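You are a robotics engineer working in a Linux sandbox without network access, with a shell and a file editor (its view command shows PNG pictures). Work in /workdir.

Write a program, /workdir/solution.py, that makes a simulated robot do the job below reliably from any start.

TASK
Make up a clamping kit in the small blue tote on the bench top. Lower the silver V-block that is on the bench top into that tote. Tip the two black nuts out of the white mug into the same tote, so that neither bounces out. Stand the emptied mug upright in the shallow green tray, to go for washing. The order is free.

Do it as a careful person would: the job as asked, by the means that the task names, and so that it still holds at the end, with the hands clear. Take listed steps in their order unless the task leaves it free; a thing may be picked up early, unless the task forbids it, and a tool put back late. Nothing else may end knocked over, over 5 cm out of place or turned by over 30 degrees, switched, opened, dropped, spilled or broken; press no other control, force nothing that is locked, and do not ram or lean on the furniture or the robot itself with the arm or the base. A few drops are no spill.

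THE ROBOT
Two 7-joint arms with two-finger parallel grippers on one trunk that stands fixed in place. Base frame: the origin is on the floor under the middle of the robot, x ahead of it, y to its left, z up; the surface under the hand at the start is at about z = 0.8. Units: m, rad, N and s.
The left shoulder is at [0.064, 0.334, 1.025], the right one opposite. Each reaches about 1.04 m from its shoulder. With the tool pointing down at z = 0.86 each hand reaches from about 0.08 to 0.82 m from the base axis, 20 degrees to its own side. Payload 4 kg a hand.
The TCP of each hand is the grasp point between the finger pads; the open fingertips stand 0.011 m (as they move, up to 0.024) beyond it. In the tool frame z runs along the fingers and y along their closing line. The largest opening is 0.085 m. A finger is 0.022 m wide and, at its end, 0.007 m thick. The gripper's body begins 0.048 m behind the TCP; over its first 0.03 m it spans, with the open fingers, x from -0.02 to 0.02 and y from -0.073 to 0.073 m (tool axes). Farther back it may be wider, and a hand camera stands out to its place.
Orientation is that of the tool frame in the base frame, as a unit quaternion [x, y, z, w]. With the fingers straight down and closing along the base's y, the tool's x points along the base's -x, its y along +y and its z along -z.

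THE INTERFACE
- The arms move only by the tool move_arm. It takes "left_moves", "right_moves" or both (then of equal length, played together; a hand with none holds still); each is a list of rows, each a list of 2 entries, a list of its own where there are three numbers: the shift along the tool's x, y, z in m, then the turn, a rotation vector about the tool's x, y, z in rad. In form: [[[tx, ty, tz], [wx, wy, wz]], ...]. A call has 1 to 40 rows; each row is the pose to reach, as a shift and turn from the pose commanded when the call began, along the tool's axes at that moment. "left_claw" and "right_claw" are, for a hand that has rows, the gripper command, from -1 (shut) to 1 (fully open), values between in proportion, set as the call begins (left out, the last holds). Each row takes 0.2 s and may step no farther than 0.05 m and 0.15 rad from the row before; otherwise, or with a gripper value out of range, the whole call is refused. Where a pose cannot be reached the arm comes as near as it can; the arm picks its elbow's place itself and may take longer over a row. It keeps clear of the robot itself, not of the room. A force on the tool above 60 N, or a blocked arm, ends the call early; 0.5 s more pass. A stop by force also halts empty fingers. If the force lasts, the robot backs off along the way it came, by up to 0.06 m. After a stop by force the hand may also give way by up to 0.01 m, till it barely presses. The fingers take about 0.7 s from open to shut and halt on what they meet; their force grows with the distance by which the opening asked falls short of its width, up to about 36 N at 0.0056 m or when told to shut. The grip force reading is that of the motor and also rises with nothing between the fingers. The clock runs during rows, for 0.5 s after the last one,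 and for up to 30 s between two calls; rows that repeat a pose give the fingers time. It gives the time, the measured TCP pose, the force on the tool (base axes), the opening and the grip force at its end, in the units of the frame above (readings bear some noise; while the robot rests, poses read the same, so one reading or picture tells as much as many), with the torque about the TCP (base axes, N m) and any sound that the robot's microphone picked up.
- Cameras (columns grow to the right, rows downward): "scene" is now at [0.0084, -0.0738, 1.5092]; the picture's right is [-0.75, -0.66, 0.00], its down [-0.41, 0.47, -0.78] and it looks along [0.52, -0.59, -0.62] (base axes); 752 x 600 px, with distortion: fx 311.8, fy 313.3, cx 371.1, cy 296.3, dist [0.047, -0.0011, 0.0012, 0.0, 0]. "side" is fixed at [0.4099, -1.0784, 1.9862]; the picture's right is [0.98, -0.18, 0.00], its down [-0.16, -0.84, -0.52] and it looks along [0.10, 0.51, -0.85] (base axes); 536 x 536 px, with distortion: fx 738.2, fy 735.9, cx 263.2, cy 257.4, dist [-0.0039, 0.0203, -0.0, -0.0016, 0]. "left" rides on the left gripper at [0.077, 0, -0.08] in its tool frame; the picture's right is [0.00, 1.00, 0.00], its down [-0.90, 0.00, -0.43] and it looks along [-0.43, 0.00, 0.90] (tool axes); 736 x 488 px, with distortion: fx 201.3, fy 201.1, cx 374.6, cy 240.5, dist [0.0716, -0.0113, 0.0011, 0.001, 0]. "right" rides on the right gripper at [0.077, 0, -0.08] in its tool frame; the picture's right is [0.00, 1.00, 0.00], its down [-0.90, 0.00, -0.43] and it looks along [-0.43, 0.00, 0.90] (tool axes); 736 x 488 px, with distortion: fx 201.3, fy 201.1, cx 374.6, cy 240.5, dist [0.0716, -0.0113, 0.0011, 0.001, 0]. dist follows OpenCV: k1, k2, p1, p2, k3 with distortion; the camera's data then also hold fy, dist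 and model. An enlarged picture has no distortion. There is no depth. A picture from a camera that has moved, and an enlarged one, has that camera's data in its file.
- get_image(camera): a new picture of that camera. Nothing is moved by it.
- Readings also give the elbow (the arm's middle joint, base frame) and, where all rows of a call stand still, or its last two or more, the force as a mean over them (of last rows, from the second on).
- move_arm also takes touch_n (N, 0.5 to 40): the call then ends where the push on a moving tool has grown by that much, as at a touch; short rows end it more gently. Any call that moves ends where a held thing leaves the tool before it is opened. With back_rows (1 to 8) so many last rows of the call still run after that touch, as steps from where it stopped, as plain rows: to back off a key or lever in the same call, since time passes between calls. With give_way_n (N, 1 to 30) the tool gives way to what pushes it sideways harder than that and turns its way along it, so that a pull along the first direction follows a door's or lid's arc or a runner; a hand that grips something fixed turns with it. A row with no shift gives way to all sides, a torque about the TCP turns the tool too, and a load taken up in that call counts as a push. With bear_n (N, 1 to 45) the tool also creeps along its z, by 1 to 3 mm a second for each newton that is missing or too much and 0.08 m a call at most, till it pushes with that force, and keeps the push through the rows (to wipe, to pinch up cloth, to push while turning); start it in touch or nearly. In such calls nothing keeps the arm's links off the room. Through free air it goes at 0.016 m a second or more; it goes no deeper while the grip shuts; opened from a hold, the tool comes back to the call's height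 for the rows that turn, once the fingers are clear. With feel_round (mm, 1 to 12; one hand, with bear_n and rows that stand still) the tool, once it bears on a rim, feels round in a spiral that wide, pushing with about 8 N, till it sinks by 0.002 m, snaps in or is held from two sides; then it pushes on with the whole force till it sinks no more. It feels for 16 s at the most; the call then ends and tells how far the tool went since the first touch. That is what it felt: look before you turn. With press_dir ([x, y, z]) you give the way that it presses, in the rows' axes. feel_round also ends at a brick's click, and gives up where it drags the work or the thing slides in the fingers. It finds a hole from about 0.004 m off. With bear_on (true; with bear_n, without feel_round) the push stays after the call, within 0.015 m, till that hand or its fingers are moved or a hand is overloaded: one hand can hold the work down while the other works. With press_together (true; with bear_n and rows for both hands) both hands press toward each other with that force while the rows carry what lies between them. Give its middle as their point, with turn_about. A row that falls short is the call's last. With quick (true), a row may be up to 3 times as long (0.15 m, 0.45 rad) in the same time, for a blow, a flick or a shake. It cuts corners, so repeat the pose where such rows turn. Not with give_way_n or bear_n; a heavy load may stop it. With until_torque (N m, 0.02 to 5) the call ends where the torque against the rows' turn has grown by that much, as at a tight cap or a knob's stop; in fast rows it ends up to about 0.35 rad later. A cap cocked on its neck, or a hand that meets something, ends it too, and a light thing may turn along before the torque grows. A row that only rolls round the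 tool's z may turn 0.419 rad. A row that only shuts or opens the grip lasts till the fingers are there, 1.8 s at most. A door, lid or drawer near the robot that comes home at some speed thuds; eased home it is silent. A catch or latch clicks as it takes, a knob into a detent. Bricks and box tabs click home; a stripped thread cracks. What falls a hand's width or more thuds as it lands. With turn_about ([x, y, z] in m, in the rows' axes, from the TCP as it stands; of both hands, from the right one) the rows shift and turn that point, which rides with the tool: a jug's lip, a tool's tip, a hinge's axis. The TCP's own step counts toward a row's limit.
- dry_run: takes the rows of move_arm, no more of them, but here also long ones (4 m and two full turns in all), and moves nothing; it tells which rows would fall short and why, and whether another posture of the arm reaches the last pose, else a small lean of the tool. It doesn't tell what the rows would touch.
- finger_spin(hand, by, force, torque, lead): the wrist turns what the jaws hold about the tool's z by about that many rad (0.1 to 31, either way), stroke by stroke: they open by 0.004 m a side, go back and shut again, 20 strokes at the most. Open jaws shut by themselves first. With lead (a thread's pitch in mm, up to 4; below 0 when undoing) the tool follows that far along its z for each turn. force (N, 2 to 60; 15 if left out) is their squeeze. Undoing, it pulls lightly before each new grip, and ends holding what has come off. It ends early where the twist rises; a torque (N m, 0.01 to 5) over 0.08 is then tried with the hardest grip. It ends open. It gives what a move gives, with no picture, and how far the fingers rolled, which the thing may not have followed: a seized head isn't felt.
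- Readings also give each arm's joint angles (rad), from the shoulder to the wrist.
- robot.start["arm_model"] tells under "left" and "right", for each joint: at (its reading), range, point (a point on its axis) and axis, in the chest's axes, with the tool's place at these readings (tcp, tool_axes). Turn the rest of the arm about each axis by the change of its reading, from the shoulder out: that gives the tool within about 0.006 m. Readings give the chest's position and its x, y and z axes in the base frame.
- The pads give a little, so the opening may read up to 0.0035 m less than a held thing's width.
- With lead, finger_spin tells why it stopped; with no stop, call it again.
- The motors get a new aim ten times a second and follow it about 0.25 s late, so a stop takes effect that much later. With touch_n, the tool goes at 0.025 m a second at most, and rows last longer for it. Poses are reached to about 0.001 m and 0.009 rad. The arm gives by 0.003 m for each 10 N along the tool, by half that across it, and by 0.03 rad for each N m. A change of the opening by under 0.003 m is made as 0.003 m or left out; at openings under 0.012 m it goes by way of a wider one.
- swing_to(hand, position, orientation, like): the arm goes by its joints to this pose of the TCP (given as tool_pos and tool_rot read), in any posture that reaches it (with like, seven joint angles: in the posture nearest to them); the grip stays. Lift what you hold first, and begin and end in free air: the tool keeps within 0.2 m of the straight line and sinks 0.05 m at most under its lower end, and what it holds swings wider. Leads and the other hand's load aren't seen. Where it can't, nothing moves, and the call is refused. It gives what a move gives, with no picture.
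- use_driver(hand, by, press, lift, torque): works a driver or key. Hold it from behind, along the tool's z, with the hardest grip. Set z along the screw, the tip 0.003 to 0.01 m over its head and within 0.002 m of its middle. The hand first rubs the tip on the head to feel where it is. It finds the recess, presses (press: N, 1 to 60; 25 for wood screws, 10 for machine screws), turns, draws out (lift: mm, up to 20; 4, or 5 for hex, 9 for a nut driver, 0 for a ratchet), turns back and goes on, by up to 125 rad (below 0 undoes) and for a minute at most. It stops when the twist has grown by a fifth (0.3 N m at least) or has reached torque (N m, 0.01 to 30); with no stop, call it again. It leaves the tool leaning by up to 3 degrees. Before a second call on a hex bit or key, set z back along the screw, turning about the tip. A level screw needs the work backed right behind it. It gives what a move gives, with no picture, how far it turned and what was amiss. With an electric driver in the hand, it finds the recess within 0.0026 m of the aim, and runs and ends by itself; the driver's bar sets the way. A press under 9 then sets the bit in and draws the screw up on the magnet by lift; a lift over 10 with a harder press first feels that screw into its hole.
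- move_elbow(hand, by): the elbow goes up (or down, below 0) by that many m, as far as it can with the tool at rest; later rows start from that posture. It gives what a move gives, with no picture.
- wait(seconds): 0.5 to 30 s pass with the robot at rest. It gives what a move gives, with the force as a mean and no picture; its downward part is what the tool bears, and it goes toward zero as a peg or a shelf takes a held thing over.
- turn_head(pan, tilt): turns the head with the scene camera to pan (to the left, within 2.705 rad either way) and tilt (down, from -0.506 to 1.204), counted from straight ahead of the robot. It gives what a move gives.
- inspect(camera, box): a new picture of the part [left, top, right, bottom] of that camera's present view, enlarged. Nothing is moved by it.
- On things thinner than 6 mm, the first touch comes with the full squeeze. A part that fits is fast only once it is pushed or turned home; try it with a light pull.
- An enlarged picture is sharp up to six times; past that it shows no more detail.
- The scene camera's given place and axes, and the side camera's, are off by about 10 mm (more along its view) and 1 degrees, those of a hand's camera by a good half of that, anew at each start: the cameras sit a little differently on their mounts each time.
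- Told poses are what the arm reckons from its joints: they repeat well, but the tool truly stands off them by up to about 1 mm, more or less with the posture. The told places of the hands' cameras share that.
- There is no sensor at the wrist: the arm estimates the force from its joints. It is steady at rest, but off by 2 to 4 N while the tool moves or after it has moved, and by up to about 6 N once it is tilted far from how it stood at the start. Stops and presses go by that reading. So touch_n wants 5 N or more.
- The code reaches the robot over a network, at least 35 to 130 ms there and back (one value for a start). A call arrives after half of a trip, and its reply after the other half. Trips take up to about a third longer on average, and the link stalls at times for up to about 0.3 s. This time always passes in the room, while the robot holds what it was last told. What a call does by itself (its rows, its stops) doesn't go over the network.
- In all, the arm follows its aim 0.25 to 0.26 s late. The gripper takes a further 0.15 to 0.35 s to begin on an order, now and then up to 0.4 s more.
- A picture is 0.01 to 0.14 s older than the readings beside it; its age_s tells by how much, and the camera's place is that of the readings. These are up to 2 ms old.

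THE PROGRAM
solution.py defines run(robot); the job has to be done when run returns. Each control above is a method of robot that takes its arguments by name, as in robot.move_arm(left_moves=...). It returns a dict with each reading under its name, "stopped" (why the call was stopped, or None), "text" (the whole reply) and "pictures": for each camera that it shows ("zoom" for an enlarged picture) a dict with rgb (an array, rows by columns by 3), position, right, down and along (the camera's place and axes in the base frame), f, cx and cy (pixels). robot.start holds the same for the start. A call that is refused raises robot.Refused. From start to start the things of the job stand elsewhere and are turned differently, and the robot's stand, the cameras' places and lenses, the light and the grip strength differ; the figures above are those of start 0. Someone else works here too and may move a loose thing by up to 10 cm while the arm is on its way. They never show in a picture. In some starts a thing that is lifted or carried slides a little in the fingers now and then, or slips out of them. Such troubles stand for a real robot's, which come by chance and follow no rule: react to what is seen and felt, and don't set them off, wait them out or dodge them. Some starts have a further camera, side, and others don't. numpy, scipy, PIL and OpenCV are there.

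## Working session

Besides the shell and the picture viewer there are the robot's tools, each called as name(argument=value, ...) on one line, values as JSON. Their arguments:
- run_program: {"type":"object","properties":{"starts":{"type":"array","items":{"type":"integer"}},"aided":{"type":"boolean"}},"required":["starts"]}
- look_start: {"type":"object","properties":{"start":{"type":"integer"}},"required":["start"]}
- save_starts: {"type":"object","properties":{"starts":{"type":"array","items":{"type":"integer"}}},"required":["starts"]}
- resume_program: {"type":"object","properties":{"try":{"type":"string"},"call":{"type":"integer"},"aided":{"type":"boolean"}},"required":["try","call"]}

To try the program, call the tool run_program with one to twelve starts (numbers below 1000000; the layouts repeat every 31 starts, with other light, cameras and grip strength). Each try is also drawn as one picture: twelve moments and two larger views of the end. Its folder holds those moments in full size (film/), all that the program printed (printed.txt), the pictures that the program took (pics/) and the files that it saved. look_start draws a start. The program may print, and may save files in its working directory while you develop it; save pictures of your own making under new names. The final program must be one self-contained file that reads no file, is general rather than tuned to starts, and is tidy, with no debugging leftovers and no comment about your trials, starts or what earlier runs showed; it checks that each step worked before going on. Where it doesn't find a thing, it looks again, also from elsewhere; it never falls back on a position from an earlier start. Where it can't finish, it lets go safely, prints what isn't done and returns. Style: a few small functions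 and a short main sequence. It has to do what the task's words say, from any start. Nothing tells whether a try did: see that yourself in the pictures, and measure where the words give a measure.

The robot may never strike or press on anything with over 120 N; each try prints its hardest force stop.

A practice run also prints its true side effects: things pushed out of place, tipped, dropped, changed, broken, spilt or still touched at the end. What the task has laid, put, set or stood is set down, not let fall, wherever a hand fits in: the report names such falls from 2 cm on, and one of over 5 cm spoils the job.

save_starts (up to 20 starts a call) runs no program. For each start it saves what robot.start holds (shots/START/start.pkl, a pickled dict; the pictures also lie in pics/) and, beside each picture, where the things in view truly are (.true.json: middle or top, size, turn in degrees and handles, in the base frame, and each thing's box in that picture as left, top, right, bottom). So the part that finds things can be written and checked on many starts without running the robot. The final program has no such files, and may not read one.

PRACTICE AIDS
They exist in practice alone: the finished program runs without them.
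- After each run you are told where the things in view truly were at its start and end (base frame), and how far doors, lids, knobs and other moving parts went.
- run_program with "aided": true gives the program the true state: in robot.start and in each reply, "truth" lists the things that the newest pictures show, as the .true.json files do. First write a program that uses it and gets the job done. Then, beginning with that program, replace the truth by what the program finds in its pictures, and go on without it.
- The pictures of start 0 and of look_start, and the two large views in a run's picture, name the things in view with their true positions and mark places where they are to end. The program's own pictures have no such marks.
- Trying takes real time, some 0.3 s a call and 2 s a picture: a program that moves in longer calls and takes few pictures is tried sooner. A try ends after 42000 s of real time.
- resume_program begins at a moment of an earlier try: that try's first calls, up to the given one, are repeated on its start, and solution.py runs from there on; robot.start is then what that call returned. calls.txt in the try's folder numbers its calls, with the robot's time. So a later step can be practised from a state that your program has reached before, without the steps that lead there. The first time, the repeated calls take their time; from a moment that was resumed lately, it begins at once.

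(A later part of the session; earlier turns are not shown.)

```bash
cd /workdir; mkdir -p dev; cat > dev/util.py <<'E'
import pickle, json, glob, numpy as np, cv2
def load(s):
    d=pickle.load(open(f'/workdir/shots/{s}/start.pkl','rb'))
    T={}
    for f in glob.glob(f'/workdir/shots/{s}/pics/*.true.json'):
        for t in json.load(open(f))['things']:
            key=(t['name'],tuple(t.get('centre',t.get('top'))))
            T[key]=t
    return d,list(T.values())
def get(T,n):
    r=[t for t in T if t['name']==n]
    return r[0] if r else None
E
cd dev; python3 -c "
from util import *
for s in range(40):
    d,T=load(s)
    print('==',s,list(d['pictures']),d['left_tool_pos'],d['right_tool_pos'],d['head pan, tilt'],d['chest position'])
    oth={}
    for t in T:
        if t['name'] in('vee block','small parts tote','mug','flange nut','finished parts tote'):
            print('   ',t['name'],t.get('centre',t.get('top')),t['size'],t['yaw'],t.get('foot_top_z',''),t.get('handles',''))
        else: oth[t['name']]=oth.get(t['name'],0)+1
    print('   ',oth)
"
```

```text
== 0 ['scene', 'right', 'left', 'side'] [0.4566, -0.0519, 1.1612] [0.3063, -0.4486, 1.1608] [-0.853, 0.668] [-0.0001, -0.0, 1.0248]
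    vee block [0.623, -0.506, 0.82] [0.05, 0.044, 0.04] 45.0 [0.8, 0.84] 
    small parts tote [0.424, -0.622, 0.85] [0.2, 0.14, 0.1] 54.0 [0.8, 0.9] 
    mug [0.51, -0.394, 0.847] [0.116, 0.078, 0.095] -90.0 [0.8, 0.895] [[0.51, -0.448, 0.855]]
    flange nut [0.51, -0.36, 0.815] [0.027, 0.027, 0.016] -90.0 [0.807, 0.823] 
    finished parts tote [0.799, -0.34, 0.805] [0.264, 0.184] 177.0  
    {'die block': 8}
== 1 ['scene', 'right', 'left', 'side'] [0.4553, -0.0624, 1.1614] [0.3124, -0.3372, 1.2448] [-0.562, 0.688] [-0.0001, 0.0, 1.0248]
    vee block [0.823, -0.5, 0.82] [0.05, 0.044, 0.04] -100.0 [0.8, 0.84] 
    small parts tote [0.574, -0.66, 0.85] [0.2, 0.14, 0.1] 22.0 [0.8, 0.9] 
    mug [0.554, -0.438, 0.847] [0.116, 0.078, 0.095] -90.0 [0.8, 0.895] [[0.554, -0.492, 0.855]]
    flange nut [0.554, -0.404, 0.815] [0.027, 0.027, 0.016] -90.0 [0.807, 0.823] 
    finished parts tote [0.76, -0.199, 0.805] [0.264, 0.184] -139.0  
    {'tee nut': 1, 'die block': 8}
== 2 ['scene', 'right', 'left', 'side'] [0.3723, -0.0575, 1.1838] [0.3321, -0.43, 1.2109] [-0.445, 0.731] [0.0001, 0.0, 1.0248]
    vee block [0.841, -0.632, 0.82] [0.05, 0.044, 0.04] -166.0 [0.8, 0.84] 
    small parts tote [0.475, -0.476, 0.85] [0.2, 0.14, 0.1] 82.0 [0.8, 0.9] 
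    mug [0.621, -0.438, 0.847] [0.116, 0.078, 0.095] -90.0 [0.8, 0.895] [[0.621, -0.492, 0.855]]
    flange nut [0.621, -0.404, 0.815] [0.027, 0.027, 0.016] -90.0 [0.807, 0.823] 
    finished parts tote [0.789, -0.271, 0.805] [0.264, 0.184] -84.0  
    {'die block': 5}
== 3 ['scene', 'right', 'left', 'side'] [0.46, -0.0045, 1.1848] [0.4009, -0.4258, 1.1611] [-0.473, 0.696] [0.0, 0.0001, 1.0248]
    vee block [0.864, -0.626, 0.82] [0.05, 0.044, 0.04] 151.0 [0.8, 0.84] 
    small parts tote [0.535, -0.74, 0.85] [0.2, 0.14, 0.1] -84.0 [0.8, 0.9] 
    mug [0.48, -0.438, 0.847] [0.116, 0.078, 0.095] -90.0 [0.8, 0.895] [[0.48, -0.492, 0.855]]
    flange nut [0.48, -0.404, 0.815] [0.027, 0.027, 0.016] -90.0 [0.807, 0.823] 
    finished parts tote [0.644, -0.074, 0.805] [0.264, 0.184] 92.0  
    finished parts tote [0.644, -0.074, 0.84] [0.28, 0.2, 0.08] 92.0 [0.8, 0.88] 
    {'tee nut': 1, 'die block': 8}
== 4 ['scene', 'right', 'left', 'side'] [0.4602, -0.0092, 1.1616] [0.3162, -0.334, 1.203] [-0.386, 0.895] [-0.0, -0.0001, 1.0247]
    vee block [0.738, -0.599, 0.82] [0.05, 0.044, 0.04] 69.0 [0.8, 0.84] 
    small parts tote [0.615, -0.821, 0.85] [0.2, 0.14, 0.1] 95.0 [0.8, 0.9] 
    mug [0.544, -0.438, 0.847] [0.116, 0.078, 0.095] -90.0 [0.8, 0.895] [[0.544, -0.492, 0.855]]
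    flange nut [0.544, -0.404, 0.815] [0.027, 0.027, 0.016] -90.0 [0.807, 0.823] 
    finished parts tote [0.765, -0.099, 0.805] [0.264, 0.184] 74.0  
    {'tee nut': 1, 'die block': 8}
== 5 ['scene', 'right', 'left', 'side'] [0.3761, -0.0052, 1.2352] [0.3103, -0.4454, 1.2161] [-0.621, 0.7] [-0.0, 0.0001, 1.0248]
    vee block [0.687, -0.405, 0.82] [0.05, 0.044, 0.04] 62.0 [0.8, 0.84] 
    small parts tote [0.559, -0.796, 0.85] [0.2, 0.14, 0.1] -57.0 [0.8, 0.9] 
    mug [0.46, -0.397, 0.847] [0.116, 0.078, 0.095] -90.0 [0.8, 0.895] [[0.46, -0.451, 0.855]]
    flange nut [0.46, -0.363, 0.815] [0.027, 0.027, 0.016] -90.0 [0.807, 0.823] 
    finished parts tote [0.7, -0.168, 0.805] [0.264, 0.184] 120.0  
    {'tee nut': 1, 'die block': 5}
== 6 ['scene', 'right', 'left', 'side'] [0.3724, -0.0557, 1.161] [0.3212, -0.4381, 1.1988] [-0.663, 0.852] [0.0001, 0.0001, 1.0247]
    vee block [0.747, -0.521, 0.82] [0.05, 0.044, 0.04] -124.0 [0.8, 0.84] 
    small parts tote [0.405, -0.634, 0.85] [0.2, 0.14, 0.1] 42.0 [0.8, 0.9] 
    mug [0.571, -0.438, 0.847] [0.116, 0.078, 0.095] -90.0 [0.8, 0.895] [[0.571, -0.492, 0.855]]
    finished parts tote [0.791, -0.224, 0.805] [0.264, 0.184] -69.0  
    {'tee nut': 1, 'die block': 8}
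== 7 ['scene', 'right', 'left', 'side'] [0.4557, -0.0581, 1.1611] [0.3293, -0.4319, 1.197] [-0.349, 0.693] [-0.0, -0.0001, 1.0249]
    vee block [0.77, -0.574, 0.82] [0.05, 0.044, 0.04] -115.0 [0.8, 0.84] 
    small parts tote [0.749, -0.725, 0.85] [0.2, 0.14, 0.1] -17.0 [0.8, 0.9] 
    mug [0.551, -0.438, 0.847] [0.116, 0.078, 0.095] -90.0 [0.8, 0.895] [[0.551, -0.492, 0.855]]
    flange nut [0.551, -0.404, 0.815] [0.027, 0.027, 0.016] -90.0 [0.807, 0.823] 
    finished parts tote [0.74, -0.146, 0.805] [0.264, 0.184] 148.0  
    {'tee nut': 1, 'die block': 8}
== 8 ['scene', 'right', 'left', 'side'] [0.3731, -0.0493, 1.2034] [0.1684, -0.6627, 1.1616] [-0.77, 0.901] [0.0001, 0.0, 1.0247]
    vee block [0.69, -0.704, 0.82] [0.05, 0.044, 0.04] -33.0 [0.8, 0.84] 
    small parts tote [0.34, -0.743, 0.85] [0.2, 0.14, 0.1] -7.0 [0.8, 0.9] 
    mug [0.422, -0.488, 0.847] [0.116, 0.078, 0.095] -90.0 [0.8, 0.895] [[0.422, -0.542, 0.855]]
    flange nut [0.422, -0.454, 0.815] [0.027, 0.027, 0.016] -90.0 [0.807, 0.823] 
    finished parts tote [0.632, -0.256, 0.805] [0.264, 0.184] -95.0  
    {'tee nut': 1, 'die block': 6}
== 9 ['scene', 'right', 'left', 'side'] [0.4567, -0.0529, 1.1607] [0.3002, -0.3492, 1.2278] [-0.703, 0.869] [-0.0001, 0.0, 1.0248]
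    vee block [0.861, -0.688, 0.82] [0.05, 0.044, 0.04] 77.0 [0.8, 0.84] 
    small parts tote [0.387, -0.588, 0.85] [0.2, 0.14, 0.1] 31.0 [0.8, 0.9] 
    mug [0.51, -0.396, 0.847] [0.116, 0.078, 0.095] -90.0 [0.8, 0.895] [[0.51, -0.45, 0.855]]
    flange nut [0.51, -0.362, 0.815] [0.027, 0.027, 0.016] -90.0 [0.807, 0.823] 
    finished parts tote [0.747, -0.433, 0.805] [0.264, 0.184] 180.0  
    {'tee nut': 1, 'die block': 8}
== 10 ['scene', 'right', 'left', 'side'] [0.3753, -0.0256, 1.2239] [0.3719, -0.3967, 1.1854] [-0.421, 0.867] [0.0, -0.0001, 1.0248]
    vee block [0.456, -0.614, 0.82] [0.05, 0.044, 0.04] 64.0 [0.8, 0.84] 
    small parts tote [0.517, -0.832, 0.85] [0.2, 0.14, 0.1] -141.0 [0.8, 0.9] 
    mug [0.46, -0.446, 0.847] [0.116, 0.078, 0.095] -90.0 [0.8, 0.895] [[0.46, -0.5, 0.855]]
    flange nut [0.46, -0.412, 0.815] [0.027, 0.027, 0.016] -90.0 [0.807, 0.823] 
    finished parts tote [0.657, -0.059, 0.805] [0.264, 0.184] -180.0  
    {'tee nut': 1, 'die block': 8}
== 11 ['scene', 'right', 'left', 'side'] [0.4564, -0.0585, 1.1609] [0.3008, -0.4528, 1.2143] [-0.592, 0.902] [0.0001, -0.0001, 1.0247]
    vee block [0.753, -0.737, 0.82] [0.05, 0.044, 0.04] 74.0 [0.8, 0.84] 
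    small parts tote [0.577, -0.725, 0.85] [0.2, 0.14, 0.1] -122.0 [0.8, 0.9] 
    mug [0.46, -0.441, 0.847] [0.116, 0.078, 0.095] -90.0 [0.8, 0.895] [[0.46, -0.495, 0.855]]
    flange nut [0.46, -0.407, 0.815] [0.027, 0.027, 0.016] -90.0 [0.807, 0.823] 
    finished parts tote [0.67, -0.127, 0.805] [0.264, 0.184] -81.0  
    finished parts tote [0.67, -0.127, 0.84] [0.28, 0.2, 0.08] -81.0 [0.8, 0.88] 
    {'die block': 8}
== 12 ['scene', 'right', 'left', 'side'] [0.4602, -0.0036, 1.1856] [0.3065, -0.3432, 1.2248] [-0.398, 0.937] [0.0, -0.0001, 1.0249]
    vee block [0.664, -0.493, 0.82] [0.05, 0.044, 0.04] -151.0 [0.8, 0.84] 
    small parts tote [0.574, -0.773, 0.85] [0.2, 0.14, 0.1] -133.0 [0.8, 0.9] 
    mug [0.447, -0.438, 0.847] [0.116, 0.078, 0.095] -90.0 [0.8, 0.895] [[0.447, -0.492, 0.855]]
    finished parts tote [0.677, -0.187, 0.805] [0.264, 0.184] 62.0  
    {'tee nut': 1, 'die block': 8}
== 13 ['scene', 'right', 'left', 'side'] [0.4597, -0.0154, 1.1612] [0.3377, -0.4252, 1.2299] [-0.583, 0.812] [-0.0001, -0.0001, 1.0249]
    vee block [0.713, -0.455, 0.82] [0.05, 0.044, 0.04] 84.0 [0.8, 0.84] 
    small parts tote [0.441, -0.674, 0.85] [0.2, 0.14, 0.1] 165.0 [0.8, 0.9] 
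    mug [0.444, -0.438, 0.847] [0.116, 0.078, 0.095] -90.0 [0.8, 0.895] [[0.444, -0.492, 0.855]]
    flange nut [0.444, -0.404, 0.815] [0.027, 0.027, 0.016] -90.0 [0.807, 0.823] 
    finished parts tote [0.715, -0.23, 0.805] [0.264, 0.184] -56.0  
    {'tee nut': 1, 'die block': 8}
== 14 ['scene', 'right', 'left', 'side'] [0.3987, 0.4181, 1.1617] [0.3644, -0.4031, 1.1614] [-0.44, 0.581] [0.0001, 0.0, 1.0247]
    vee block [0.878, -0.342, 0.82] [0.05, 0.044, 0.04] -170.0 [0.8, 0.84] 
    small parts tote [0.633, -0.492, 0.85] [0.2, 0.14, 0.1] -158.0 [0.8, 0.9] 
    mug [0.51, -0.319, 0.847] [0.116, 0.078, 0.095] -90.0 [0.8, 0.895] [[0.51, -0.373, 0.855]]
    flange nut [0.51, -0.285, 0.815] [0.027, 0.027, 0.016] -90.0 [0.807, 0.823] 
    finished parts tote [0.748, -0.142, 0.805] [0.264, 0.184] -170.0  
    {'die block': 2}
== 15 ['scene', 'right', 'left', 'side'] [0.4575, -0.0443, 1.1615] [0.3337, -0.429, 1.2316] [-0.44, 0.695] [0.0001, -0.0, 1.0249]
    vee block [0.76, -0.637, 0.82] [0.05, 0.044, 0.04] 89.0 [0.8, 0.84] 
    small parts tote [0.556, -0.684, 0.85] [0.2, 0.14, 0.1] -84.0 [0.8, 0.9] 
    mug [0.479, -0.438, 0.847] [0.116, 0.078, 0.095] -90.0 [0.8, 0.895] [[0.479, -0.492, 0.855]]
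    flange nut [0.479, -0.404, 0.815] [0.027, 0.027, 0.016] -90.0 [0.807, 0.823] 
    finished parts tote [0.712, -0.187, 0.805] [0.264, 0.184] 117.0  
    finished parts tote [0.712, -0.187, 0.84] [0.28, 0.2, 0.08] 117.0 [0.8, 0.88] 
    {'tee nut': 1, 'die block': 8}
== 16 ['scene', 'right', 'left', 'side'] [0.3705, -0.064, 1.1609] [0.3174, -0.4419, 1.1617] [-0.679, 0.621] [0.0001, 0.0001, 1.0248]
    vee block [0.621, -0.685, 0.82] [0.05, 0.044, 0.04] -13.0 [0.8, 0.84] 
    small parts tote [0.364, -0.637, 0.85] [0.2, 0.14, 0.1] 178.0 [0.8, 0.9] 
    mug [0.402, -0.438, 0.847] [0.116, 0.078, 0.095] -90.0 [0.8, 0.895] [[0.402, -0.492, 0.855]]
    flange nut [0.402, -0.404, 0.815] [0.027, 0.027, 0.016] -90.0 [0.807, 0.823] 
    finished parts tote [0.648, -0.296, 0.805] [0.264, 0.184] -86.0  
    {'tee nut': 1, 'die block': 8}
== 17 ['scene', 'right', 'left', 'side'] [0.4565, -0.0528, 1.1618] [0.37, -0.5073, 1.1616] [-0.648, 0.846] [0.0, -0.0002, 1.0248]
    vee block [0.729, -0.626, 0.82] [0.05, 0.044, 0.04] 108.0 [0.8, 0.84] 
    small parts tote [0.432, -0.665, 0.85] [0.2, 0.14, 0.1] -92.0 [0.8, 0.9] 
    mug [0.51, -0.361, 0.847] [0.116, 0.078, 0.095] -90.0 [0.8, 0.895] [[0.51, -0.415, 0.855]]
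    finished parts tote [0.774, -0.373, 0.805] [0.264, 0.184] -72.0  
    {'tee nut': 1, 'die block': 8}
== 18 ['scene', 'right', 'left', 'side'] [0.4562, -0.0576, 1.161] [0.3138, -0.3368, 1.226] [-0.74, 0.78] [-0.0, 0.0, 1.0247]
    vee block [0.703, -0.491, 0.82] [0.05, 0.044, 0.04] 12.0 [0.8, 0.84] 
    small parts tote [0.437, -0.654, 0.85] [0.2, 0.14, 0.1] 55.0 [0.8, 0.9] 
    mug [0.465, -0.438, 0.847] [0.116, 0.078, 0.095] -90.0 [0.8, 0.895] [[0.465, -0.492, 0.855]]
    finished parts tote [0.689, -0.28, 0.805] [0.264, 0.184] -120.0  
    {'tee nut': 1, 'die block': 8}
== 19 ['scene', 'right', 'left', 'side'] [0.3688, -0.0742, 1.1607] [0.313, -0.4436, 1.1613] [-0.606, 0.859] [-0.0001, -0.0001, 1.0249]
    vee block [0.784, -0.639, 0.82] [0.05, 0.044, 0.04] -15.0 [0.8, 0.84] 
    small parts tote [0.548, -0.707, 0.85] [0.2, 0.14, 0.1] 175.0 [0.8, 0.9] 
    mug [0.547, -0.438, 0.847] [0.116, 0.078, 0.095] -90.0 [0.8, 0.895] [[0.547, -0.492, 0.855]]
    flange nut [0.547, -0.404, 0.815] [0.027, 0.027, 0.016] -90.0 [0.807, 0.823] 
    finished parts tote [0.753, -0.158, 0.805] [0.264, 0.184] 93.0  
    {'tee nut': 1, 'die block': 8}
== 20 ['scene', 'right', 'left', 'side'] [0.3728, 0.047, 1.2242] [0.3956, -0.2342, 1.1613] [0.14, 0.651] [0.0002, 0.0, 1.0245]
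    vee block [1.003, -0.099, 0.82] [0.05, 0.044, 0.04] 117.0 [0.8, 0.84] 
    small parts tote [0.942, -0.284, 0.85] [0.2, 0.14, 0.1] -34.0 [0.8, 0.9] 
    mug [0.746, -0.166, 0.847] [0.116, 0.078, 0.095] -45.0 [0.8, 0.895] [[0.784, -0.204, 0.855]]
    flange nut [0.722, -0.142, 0.815] [0.027, 0.027, 0.016] -45.0 [0.807, 0.823] 
    finished parts tote [0.649, 0.154, 0.805] [0.264, 0.184] 123.0  
    {'tee nut': 1, 'die block': 7}
== 21 ['scene', 'right', 'left', 'side'] [0.4594, -0.0276, 1.1608] [0.3133, -0.4441, 1.1611] [-0.637, 0.778] [0.0001, 0.0001, 1.0248]
    vee block [0.599, -0.714, 0.82] [0.05, 0.044, 0.04] 21.0 [0.8, 0.84] 
    small parts tote [0.418, -0.699, 0.85] [0.2, 0.14, 0.1] 4.0 [0.8, 0.9] 
    mug [0.46, -0.438, 0.847] [0.116, 0.078, 0.095] -90.0 [0.8, 0.895] [[0.46, -0.492, 0.855]]
    flange nut [0.46, -0.404, 0.815] [0.027, 0.027, 0.016] -90.0 [0.807, 0.823] 
    finished parts tote [0.694, -0.407, 0.805] [0.264, 0.184] -58.0  
    {'tee nut': 1, 'die block': 8}
== 22 ['scene', 'right', 'left', 'side'] [0.3747, -0.032, 1.2306] [0.3548, -0.412, 1.1876] [-0.555, 0.723] [0.0001, -0.0, 1.0248]
    vee block [0.782, -0.479, 0.82] [0.05, 0.044, 0.04] -5.0 [0.8, 0.84] 
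    small parts tote [0.8, -0.751, 0.85] [0.2, 0.14, 0.1] -158.0 [0.8, 0.9] 
    mug [0.629, -0.438, 0.847] [0.116, 0.078, 0.095] -90.0 [0.8, 0.895] [[0.629, -0.492, 0.855]]
    flange nut [0.629, -0.404, 0.815] [0.027, 0.027, 0.016] -90.0 [0.807, 0.823] 
    finished parts tote [0.786, -0.119, 0.805] [0.264, 0.184] -94.0  
    {'tee nut': 1, 'die block': 2}
== 23 ['scene', 'right', 'left', 'side'] [0.3739, -0.0363, 1.2288] [0.324, -0.5013, 1.1813] [-0.723, 0.824] [0.0001, 0.0, 1.0248]
    vee block [0.5, -0.719, 0.82] [0.05, 0.044, 0.04] 156.0 [0.8, 0.84] 
    small parts tote [0.45, -0.593, 0.85] [0.2, 0.14, 0.1] 180.0 [0.8, 0.9] 
    mug [0.422, -0.438, 0.847] [0.116, 0.078, 0.095] -90.0 [0.8, 0.895] [[0.422, -0.492, 0.855]]
    flange nut [0.422, -0.404, 0.815] [0.027, 0.027, 0.016] -90.0 [0.807, 0.823] 
    finished parts tote [0.592, -0.269, 0.805] [0.264, 0.184] 83.0  
    {'tee nut': 1, 'die block': 8}
== 24 ['scene', 'right', 'left', 'side'] [0.4592, -0.0244, 1.1616] [0.3351, -0.4272, 1.219] [-0.346, 0.653] [0.0001, -0.0001, 1.0249]
    vee block [0.894, -0.375, 0.82] [0.05, 0.044, 0.04] -178.0 [0.8, 0.84] 
    small parts tote [0.722, -0.705, 0.85] [0.2, 0.14, 0.1] -53.0 [0.8, 0.9] 
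    mug [0.51, -0.392, 0.847] [0.116, 0.078, 0.095] -90.0 [0.8, 0.895] [[0.51, -0.446, 0.855]]
    flange nut [0.51, -0.358, 0.815] [0.027, 0.027, 0.016] -90.0 [0.807, 0.823] 
    finished parts tote [0.722, -0.204, 0.805] [0.264, 0.184] 5.0  
    {'tee nut': 1, 'die block': 8}
== 25 ['scene', 'right', 'left', 'side'] [0.4565, -0.0519, 1.1608] [0.3932, -0.4885, 1.1609] [-0.627, 0.831] [-0.0, 0.0001, 1.0249]
    vee block [0.712, -0.752, 0.82] [0.05, 0.044, 0.04] 136.0 [0.8, 0.84] 
    small parts tote [0.567, -0.657, 0.85] [0.2, 0.14, 0.1] -72.0 [0.8, 0.9] 
    mug [0.426, -0.438, 0.847] [0.116, 0.078, 0.095] -90.0 [0.8, 0.895] [[0.426, -0.492, 0.855]]
    flange nut [0.426, -0.404, 0.815] [0.027, 0.027, 0.016] -90.0 [0.807, 0.823] 
    finished parts tote [0.753, -0.257, 0.805] [0.264, 0.184] -79.0  
    {'tee nut': 1, 'die block': 8}
== 26 ['scene', 'right', 'left', 'side'] [0.4603, -0.0106, 1.1611] [0.3541, -0.4841, 1.161] [-0.361, 0.698] [0.0, -0.0002, 1.0246]
    vee block [0.815, -0.54, 0.82] [0.05, 0.044, 0.04] -171.0 [0.8, 0.84] 
    small parts tote [0.596, -0.8, 0.85] [0.2, 0.14, 0.1] 152.0 [0.8, 0.9] 
    mug [0.48, -0.438, 0.847] [0.116, 0.078, 0.095] -90.0 [0.8, 0.895] [[0.48, -0.492, 0.855]]
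    flange nut [0.48, -0.404, 0.815] [0.027, 0.027, 0.016] -90.0 [0.807, 0.823] 
    finished parts tote [0.77, -0.067, 0.805] [0.264, 0.184] 33.0  
    {'die block': 8}
== 27 ['scene', 'right', 'left', 'side'] [0.368, -0.0743, 1.1881] [0.3729, -0.4517, 1.1611] [-0.581, 0.826] [-0.0, 0.0, 1.0249]
    vee block [0.766, -0.535, 0.82] [0.05, 0.044, 0.04] 137.0 [0.8, 0.84] 
    small parts tote [0.562, -0.664, 0.85] [0.2, 0.14, 0.1] 68.0 [0.8, 0.9] 
    mug [0.51, -0.362, 0.847] [0.116, 0.078, 0.095] -90.0 [0.8, 0.895] [[0.51, -0.416, 0.855]]
    flange nut [0.51, -0.328, 0.815] [0.027, 0.027, 0.016] -90.0 [0.807, 0.823] 
    finished parts tote [0.787, -0.112, 0.805] [0.264, 0.184] -117.0  
    {'tee nut': 1, 'die block': 8}
== 28 ['scene', 'right', 'left', 'side'] [0.3708, -0.0609, 1.1613] [0.3255, -0.4901, 1.1866] [-0.489, 0.801] [-0.0001, 0.0001, 1.0248]
    vee block [0.785, -0.378, 0.82] [0.05, 0.044, 0.04] -4.0 [0.8, 0.84] 
    small parts tote [0.504, -0.761, 0.85] [0.2, 0.14, 0.1] 89.0 [0.8, 0.9] 
    mug [0.514, -0.488, 0.847] [0.116, 0.078, 0.095] -90.0 [0.8, 0.895] [[0.514, -0.542, 0.855]]
    flange nut [0.514, -0.454, 0.815] [0.027, 0.027, 0.016] -90.0 [0.807, 0.823] 
    finished parts tote [0.703, -0.224, 0.805] [0.264, 0.184] -172.0  
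    {'tee nut': 1, 'die block': 8}
== 29 ['scene', 'right', 'left', 'side'] [0.3723, -0.0558, 1.1609] [0.3063, -0.449, 1.2063] [-0.304, 0.885] [0.0, 0.0002, 1.0248]
    vee block [0.667, -0.492, 0.82] [0.05, 0.044, 0.04] 15.0 [0.8, 0.84] 
    small parts tote [0.667, -0.636, 0.85] [0.2, 0.14, 0.1] -167.0 [0.8, 0.9] 
    mug [0.46, -0.353, 0.847] [0.116, 0.078, 0.095] -90.0 [0.8, 0.895] [[0.46, -0.407, 0.855]]
    flange nut [0.46, -0.319, 0.815] [0.027, 0.027, 0.016] -90.0 [0.807, 0.823] 
    finished parts tote [0.636, -0.086, 0.805] [0.264, 0.184] -171.0  
    finished parts tote [0.636, -0.086, 0.84] [0.28, 0.2, 0.08] -171.0 [0.8, 0.88] 
    {'tee nut': 1, 'die block': 8}
== 30 ['scene', 'right', 'left', 'side'] [0.3596, 0.1096, 1.1611] [0.3874, -0.248, 1.1611] [0.086, 0.817] [0.0, 0.0001, 1.0248]
    vee block [0.938, -0.065, 0.82] [0.05, 0.044, 0.04] 165.0 [0.8, 0.84] 
    small parts tote [0.934, -0.309, 0.85] [0.2, 0.14, 0.1] 45.0 [0.8, 0.9] 
    mug [0.735, -0.154, 0.847] [0.116, 0.078, 0.095] -45.0 [0.8, 0.895] [[0.773, -0.192, 0.855]]
    flange nut [0.711, -0.131, 0.815] [0.027, 0.027, 0.016] -45.0 [0.807, 0.823] 
    finished parts tote [0.747, 0.207, 0.805] [0.264, 0.184] -20.0  
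    {'die block': 7}
== 31 ['scene', 'right', 'left', 'side'] [0.3747, -0.0359, 1.2302] [0.2626, -0.3772, 1.234] [-0.84, 0.686] [0.0, 0.0001, 1.0248]
    vee block [0.623, -0.506, 0.82] [0.05, 0.044, 0.04] 45.0 [0.8, 0.84] 
    small parts tote [0.424, -0.622, 0.85] [0.2, 0.14, 0.1] 54.0 [0.8, 0.9] 
    mug [0.51, -0.394, 0.847] [0.116, 0.078, 0.095] -90.0 [0.8, 0.895] [[0.51, -0.448, 0.855]]
    flange nut [0.51, -0.36, 0.815] [0.027, 0.027, 0.016] -90.0 [0.807, 0.823] 
    finished parts tote [0.799, -0.34, 0.805] [0.264, 0.184] 177.0  
    {'tee nut': 1, 'die block': 6}
== 32 ['scene', 'right', 'left', 'side'] [0.3687, -0.0741, 1.1605] [0.3357, -0.51, 1.1604] [-0.649, 0.634] [0.0, 0.0, 1.025]
    vee block [0.823, -0.5, 0.82] [0.05, 0.044, 0.04] -100.0 [0.8, 0.84] 
    small parts tote [0.574, -0.66, 0.85] [0.2, 0.14, 0.1] 22.0 [0.8, 0.9] 
    mug [0.554, -0.438, 0.847] [0.116, 0.078, 0.095] -90.0 [0.8, 0.895] [[0.554, -0.492, 0.855]]
    finished parts tote [0.76, -0.199, 0.805] [0.264, 0.184] -139.0  
    {'tee nut': 1, 'die block': 8}
== 33 ['scene', 'right', 'left', 'side'] [0.3759, -0.0075, 1.2357] [0.313, -0.4438, 1.1612] [-0.609, 0.88] [0.0001, 0.0002, 1.0249]
    vee block [0.841, -0.632, 0.82] [0.05, 0.044, 0.04] -166.0 [0.8, 0.84] 
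    small parts tote [0.475, -0.476, 0.85] [0.2, 0.14, 0.1] 82.0 [0.8, 0.9] 
    mug [0.621, -0.438, 0.847] [0.116, 0.078, 0.095] -90.0 [0.8, 0.895] [[0.621, -0.492, 0.855]]
    flange nut [0.621, -0.404, 0.815] [0.027, 0.027, 0.016] -90.0 [0.807, 0.823] 
    finished parts tote [0.789, -0.271, 0.805] [0.264, 0.184] -84.0  
    {'die block': 2}
== 34 ['scene', 'right', 'left', 'side'] [0.4597, -0.0012, 1.1605] [0.3674, -0.4001, 1.1615] [-0.429, 0.791] [-0.0001, -0.0, 1.0249]
    vee block [0.864, -0.626, 0.82] [0.05, 0.044, 0.04] 151.0 [0.8, 0.84] 
    small parts tote [0.535, -0.74, 0.85] [0.2, 0.14, 0.1] -84.0 [0.8, 0.9] 
    mug [0.48, -0.438, 0.847] [0.116, 0.078, 0.095] -90.0 [0.8, 0.895] [[0.48, -0.492, 0.855]]
    flange nut [0.48, -0.404, 0.815] [0.027, 0.027, 0.016] -90.0 [0.807, 0.823] 
    finished parts tote [0.644, -0.074, 0.805] [0.264, 0.184] 92.0  
    finished parts tote [0.644, -0.074, 0.84] [0.28, 0.2, 0.08] 92.0 [0.8, 0.88] 
    {'tee nut': 1, 'die block': 8}
== 35 ['scene', 'right', 'left', 'side'] [0.3761, 0.0001, 1.229] [0.2993, -0.4536, 1.1611] [-0.588, 0.618] [-0.0001, -0.0002, 1.0248]
    vee block [0.738, -0.599, 0.82] [0.05, 0.044, 0.04] 69.0 [0.8, 0.84] 
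    small parts tote [0.615, -0.821, 0.85] [0.2, 0.14, 0.1] 95.0 [0.8, 0.9] 
    mug [0.544, -0.438, 0.847] [0.116, 0.078, 0.095] -90.0 [0.8, 0.895] [[0.544, -0.492, 0.855]]
    flange nut [0.544, -0.404, 0.815] [0.027, 0.027, 0.016] -90.0 [0.807, 0.823] 
    finished parts tote [0.765, -0.099, 0.805] [0.264, 0.184] 74.0  
    {'tee nut': 1, 'die block': 4}
== 36 ['scene', 'right', 'left', 'side'] [0.4592, -0.0145, 1.1607] [0.3635, -0.4039, 1.1853] [-0.497, 0.843] [-0.0003, -0.0, 1.0246]
    vee block [0.687, -0.405, 0.82] [0.05, 0.044, 0.04] 62.0 [0.8, 0.84] 
    small parts tote [0.559, -0.796, 0.85] [0.2, 0.14, 0.1] -57.0 [0.8, 0.9] 
    mug [0.46, -0.397, 0.847] [0.116, 0.078, 0.095] -90.0 [0.8, 0.895] [[0.46, -0.451, 0.855]]
    flange nut [0.46, -0.363, 0.815] [0.027, 0.027, 0.016] -90.0 [0.807, 0.823] 
    finished parts tote [0.7, -0.168, 0.805] [0.264, 0.184] 120.0  
    finished parts tote [0.7, -0.168, 0.84] [0.28, 0.2, 0.08] 120.0 [0.8, 0.88] 
    {'tee nut': 1, 'die block': 8}
== 37 ['scene', 'right', 'left', 'side'] [0.3714, -0.0618, 1.1612] [0.3512, -0.4145, 1.1946] [-0.623, 0.871] [0.0001, -0.0001, 1.0249]
    vee block [0.747, -0.521, 0.82] [0.05, 0.044, 0.04] -124.0 [0.8, 0.84] 
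    small parts tote [0.405, -0.634, 0.85] [0.2, 0.14, 0.1] 42.0 [0.8, 0.9] 
    mug [0.571, -0.438, 0.847] [0.116, 0.078, 0.095] -90.0 [0.8, 0.895] [[0.571, -0.492, 0.855]]
    flange nut [0.571, -0.404, 0.815] [0.027, 0.027, 0.016] -90.0 [0.807, 0.823] 
    finished parts tote [0.791, -0.224, 0.805] [0.264, 0.184] -69.0  
    {'tee nut': 1, 'die block': 8}
== 38 ['scene', 'right', 'left', 'side'] [0.4593, -0.002, 1.1608] [0.3178, -0.3322, 1.2416] [-0.305, 0.674] [-0.0001, 0.0001, 1.0248]
    vee block [0.77, -0.574, 0.82] [0.05, 0.044, 0.04] -115.0 [0.8, 0.84] 
    small parts tote [0.749, -0.725, 0.85] [0.2, 0.14, 0.1] -17.0 [0.8, 0.9] 
    mug [0.551, -0.438, 0.847] [0.116, 0.078, 0.095] -90.0 [0.8, 0.895] [[0.551, -0.492, 0.855]]
    flange nut [0.551, -0.404, 0.815] [0.027, 0.027, 0.016] -90.0 [0.807, 0.823] 
    finished parts tote [0.74, -0.146, 0.805] [0.264, 0.184] 148.0  
    {'tee nut': 1, 'die block': 8}
== 39 ['scene', 'right', 'left', 'side'] [0.4594, -0.0064, 1.1607] [0.1692, -0.6625, 1.1612] [-0.826, 0.817] [0.0, 0.0, 1.025]
    vee block [0.69, -0.704, 0.82] [0.05, 0.044, 0.04] -34.0 [0.8, 0.84] 
    small parts tote [0.34, -0.743, 0.85] [0.2, 0.14, 0.1] -7.0 [0.8, 0.9] 
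    mug [0.422, -0.488, 0.847] [0.116, 0.078, 0.095] -90.0 [0.8, 0.895] [[0.422, -0.542, 0.855]]
    flange nut [0.422, -0.454, 0.815] [0.027, 0.027, 0.016] -90.0 [0.807, 0.823] 
    finished parts tote [0.632, -0.256, 0.805] [0.264, 0.184] -95.0  
    {'die block': 6}
```

```bash
cd /workdir/dev; cat > mont.py <<'E'
import sys
from util import *
def mont(ims,cols,w):
    out=[]
    h=max(int(i.shape[0]*w/i.shape[1]) for i in ims)
    for i in ims:
        r=cv2.resize(i,(w,int(i.shape[0]*w/i.shape[1])),interpolation=cv2.INTER_AREA if w<i.shape[1] else cv2.INTER_CUBIC)
        o=np.zeros((h,w,3),np.uint8);o[:r.shape[0]]=r;out.append(o)
    while len(out)%cols: out.append(np.zeros_like(out[0]))
    return np.vstack([np.hstack(out[i:i+cols]) for i in range(0,len(out),cols)])
if __name__=='__main__':
    cam=sys.argv[1];a,b=int(sys.argv[2]),int(sys.argv[3])
    ims=[]
    for s in range(a,b):
        d,T=load(s);im=d['pictures'][cam]['rgb'][...,::-1].copy()
        cv2.putText(im,str(s),(10,40),0,1.3,(0,255,255),3);ims.append(im)
    cv2.imwrite('m.png',mont(ims,4,480))
E
python3 mont.py right 0 16; cp m.png m1.png; python3 mont.py right 16 32; cp m.png m2.png; python3 -c "
from util import *
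for s in range(0,40,3):
    d,T=load(s)
    print(s,[(c,p['rgb'].shape[:2],p['f'],p['cx'],p['cy'],p['dist'].tolist(),p['model']) for c,p in d['pictures'].items() if c in('right','scene')])
"; grep -h -A3 -o '{"name": "tee nut[^}]*}' ../shots/1/pics/*.true.json
```

```text
0 [('scene', (600, 752), 311.8, 371.1, 296.3, [0.047, -0.0011, 0.0012, 0.0, 0.0], 'radial'), ('right', (488, 736), 201.3, 374.6, 240.5, [0.0716, -0.0113, 0.0011, 0.001, 0.0], 'radial')]
3 [('scene', (600, 752), 364.3, 371.1, 296.3, [0.047, -0.0011, 0.0012, 0.0, 0.0], 'radial'), ('right', (488, 736), 201.3, 374.6, 240.5, [0.0716, -0.0113, 0.0011, 0.001, 0.0], 'radial')]
6 [('scene', (600, 752), 325.1, 371.1, 296.3, [0.047, -0.0011, 0.0012, 0.0, 0.0], 'radial'), ('right', (488, 736), 201.3, 374.6, 240.5, [0.0716, -0.0113, 0.0011, 0.001, 0.0], 'radial')]
9 [('scene', (600, 752), 308.9, 371.1, 296.3, [0.047, -0.0011, 0.0012, 0.0, 0.0], 'radial'), ('right', (488, 736), 201.3, 374.6, 240.5, [0.0716, -0.0113, 0.0011, 0.001, 0.0], 'radial')]
12 [('scene', (600, 752), 292.4, 371.1, 296.3, [0.047, -0.0011, 0.0012, 0.0, 0.0], 'radial'), ('right', (488, 736), 201.3, 374.6, 240.5, [0.0716, -0.0113, 0.0011, 0.001, 0.0], 'radial')]
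15 [('scene', (600, 752), 333.3, 371.1, 296.3, [0.047, -0.0011, 0.0012, 0.0, 0.0], 'radial'), ('right', (488, 736), 201.3, 374.6, 240.5, [0.0716, -0.0113, 0.0011, 0.001, 0.0], 'radial')]
18 [('scene', (600, 752), 283.8, 371.1, 296.3, [0.047, -0.0011, 0.0012, 0.0, 0.0], 'radial'), ('right', (488, 736), 201.3, 374.6, 240.5, [0.0716, -0.0113, 0.0011, 0.001, 0.0], 'radial')]
21 [('scene', (600, 752), 325.5, 371.1, 296.3, [0.047, -0.0011, 0.0012, 0.0, 0.0], 'radial'), ('right', (488, 736), 201.3, 374.6, 240.5, [0.0716, -0.0113, 0.0011, 0.001, 0.0], 'radial')]
24 [('scene', (600, 752), 297.5, 371.1, 296.3, [0.047, -0.0011, 0.0012, 0.0, 0.0], 'radial'), ('right', (488, 736), 201.3, 374.6, 240.5, [0.0716, -0.0113, 0.0011, 0.001, 0.0], 'radial')]
27 [('scene', (600, 752), 327.9, 371.1, 296.3, [0.047, -0.0011, 0.0012, 0.0, 0.0], 'radial'), ('right', (488, 736), 201.3, 374.6, 240.5, [0.0716, -0.0113, 0.0011, 0.001, 0.0], 'radial')]
30 [('scene', (600, 752), 332.1, 371.1, 296.3, [0.047, -0.0011, 0.0012, 0.0, 0.0], 'radial'), ('right', (488, 736), 201.3, 374.6, 240.5, [0.0716, -0.0113, 0.0011, 0.001, 0.0], 'radial')]
33 [('scene', (600, 752), 302.6, 371.1, 296.3, [0.047, -0.0011, 0.0012, 0.0, 0.0], 'radial'), ('right', (488, 736), 201.3, 374.6, 240.5, [0.0716, -0.0113, 0.0011, 0.001, 0.0], 'radial')]
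36 [('scene', (600, 752), 377.4, 371.1, 296.3, [0.047, -0.0011, 0.0012, 0.0, 0.0], 'radial'), ('right', (488, 736), 201.3, 374.6, 240.5, [0.0716, -0.0113, 0.0011, 0.001, 0.0], 'radial')]
39 [('scene', (600, 752), 335.4, 371.1, 296.3, [0.047, -0.0011, 0.0012, 0.0, 0.0], 'radial'), ('right', (488, 736), 201.3, 374.6, 240.5, [0.0716, -0.0113, 0.0011, 0.001, 0.0], 'radial')]
{"name": "tee nut", "centre": [0.554, -0.436, 0.816], "size": [0.028, 0.025, 0.018], "yaw": -90.0, "tilt": 0, "foot_top_z": [0.807, 0.825]}
--
{"name": "tee nut", "centre": [0.554, -0.436, 0.816], "size": [0.028, 0.025, 0.018], "yaw": -90.0, "tilt": 0, "foot_top_z": [0.807, 0.825]}
--
{"name": "tee nut", "centre": [0.554, -0.436, 0.816], "size": [0.028, 0.025, 0.018], "yaw": -90.0, "tilt": 0, "foot_top_z": [0.807, 0.825]}
--
{"name": "tee nut", "centre": [0.554, -0.436, 0.816], "size": [0.028, 0.025, 0.018], "yaw": -90.0, "tilt": 0, "foot_top_z": [0.807, 0.825], "box": [242, 292, 262, 308]}
```

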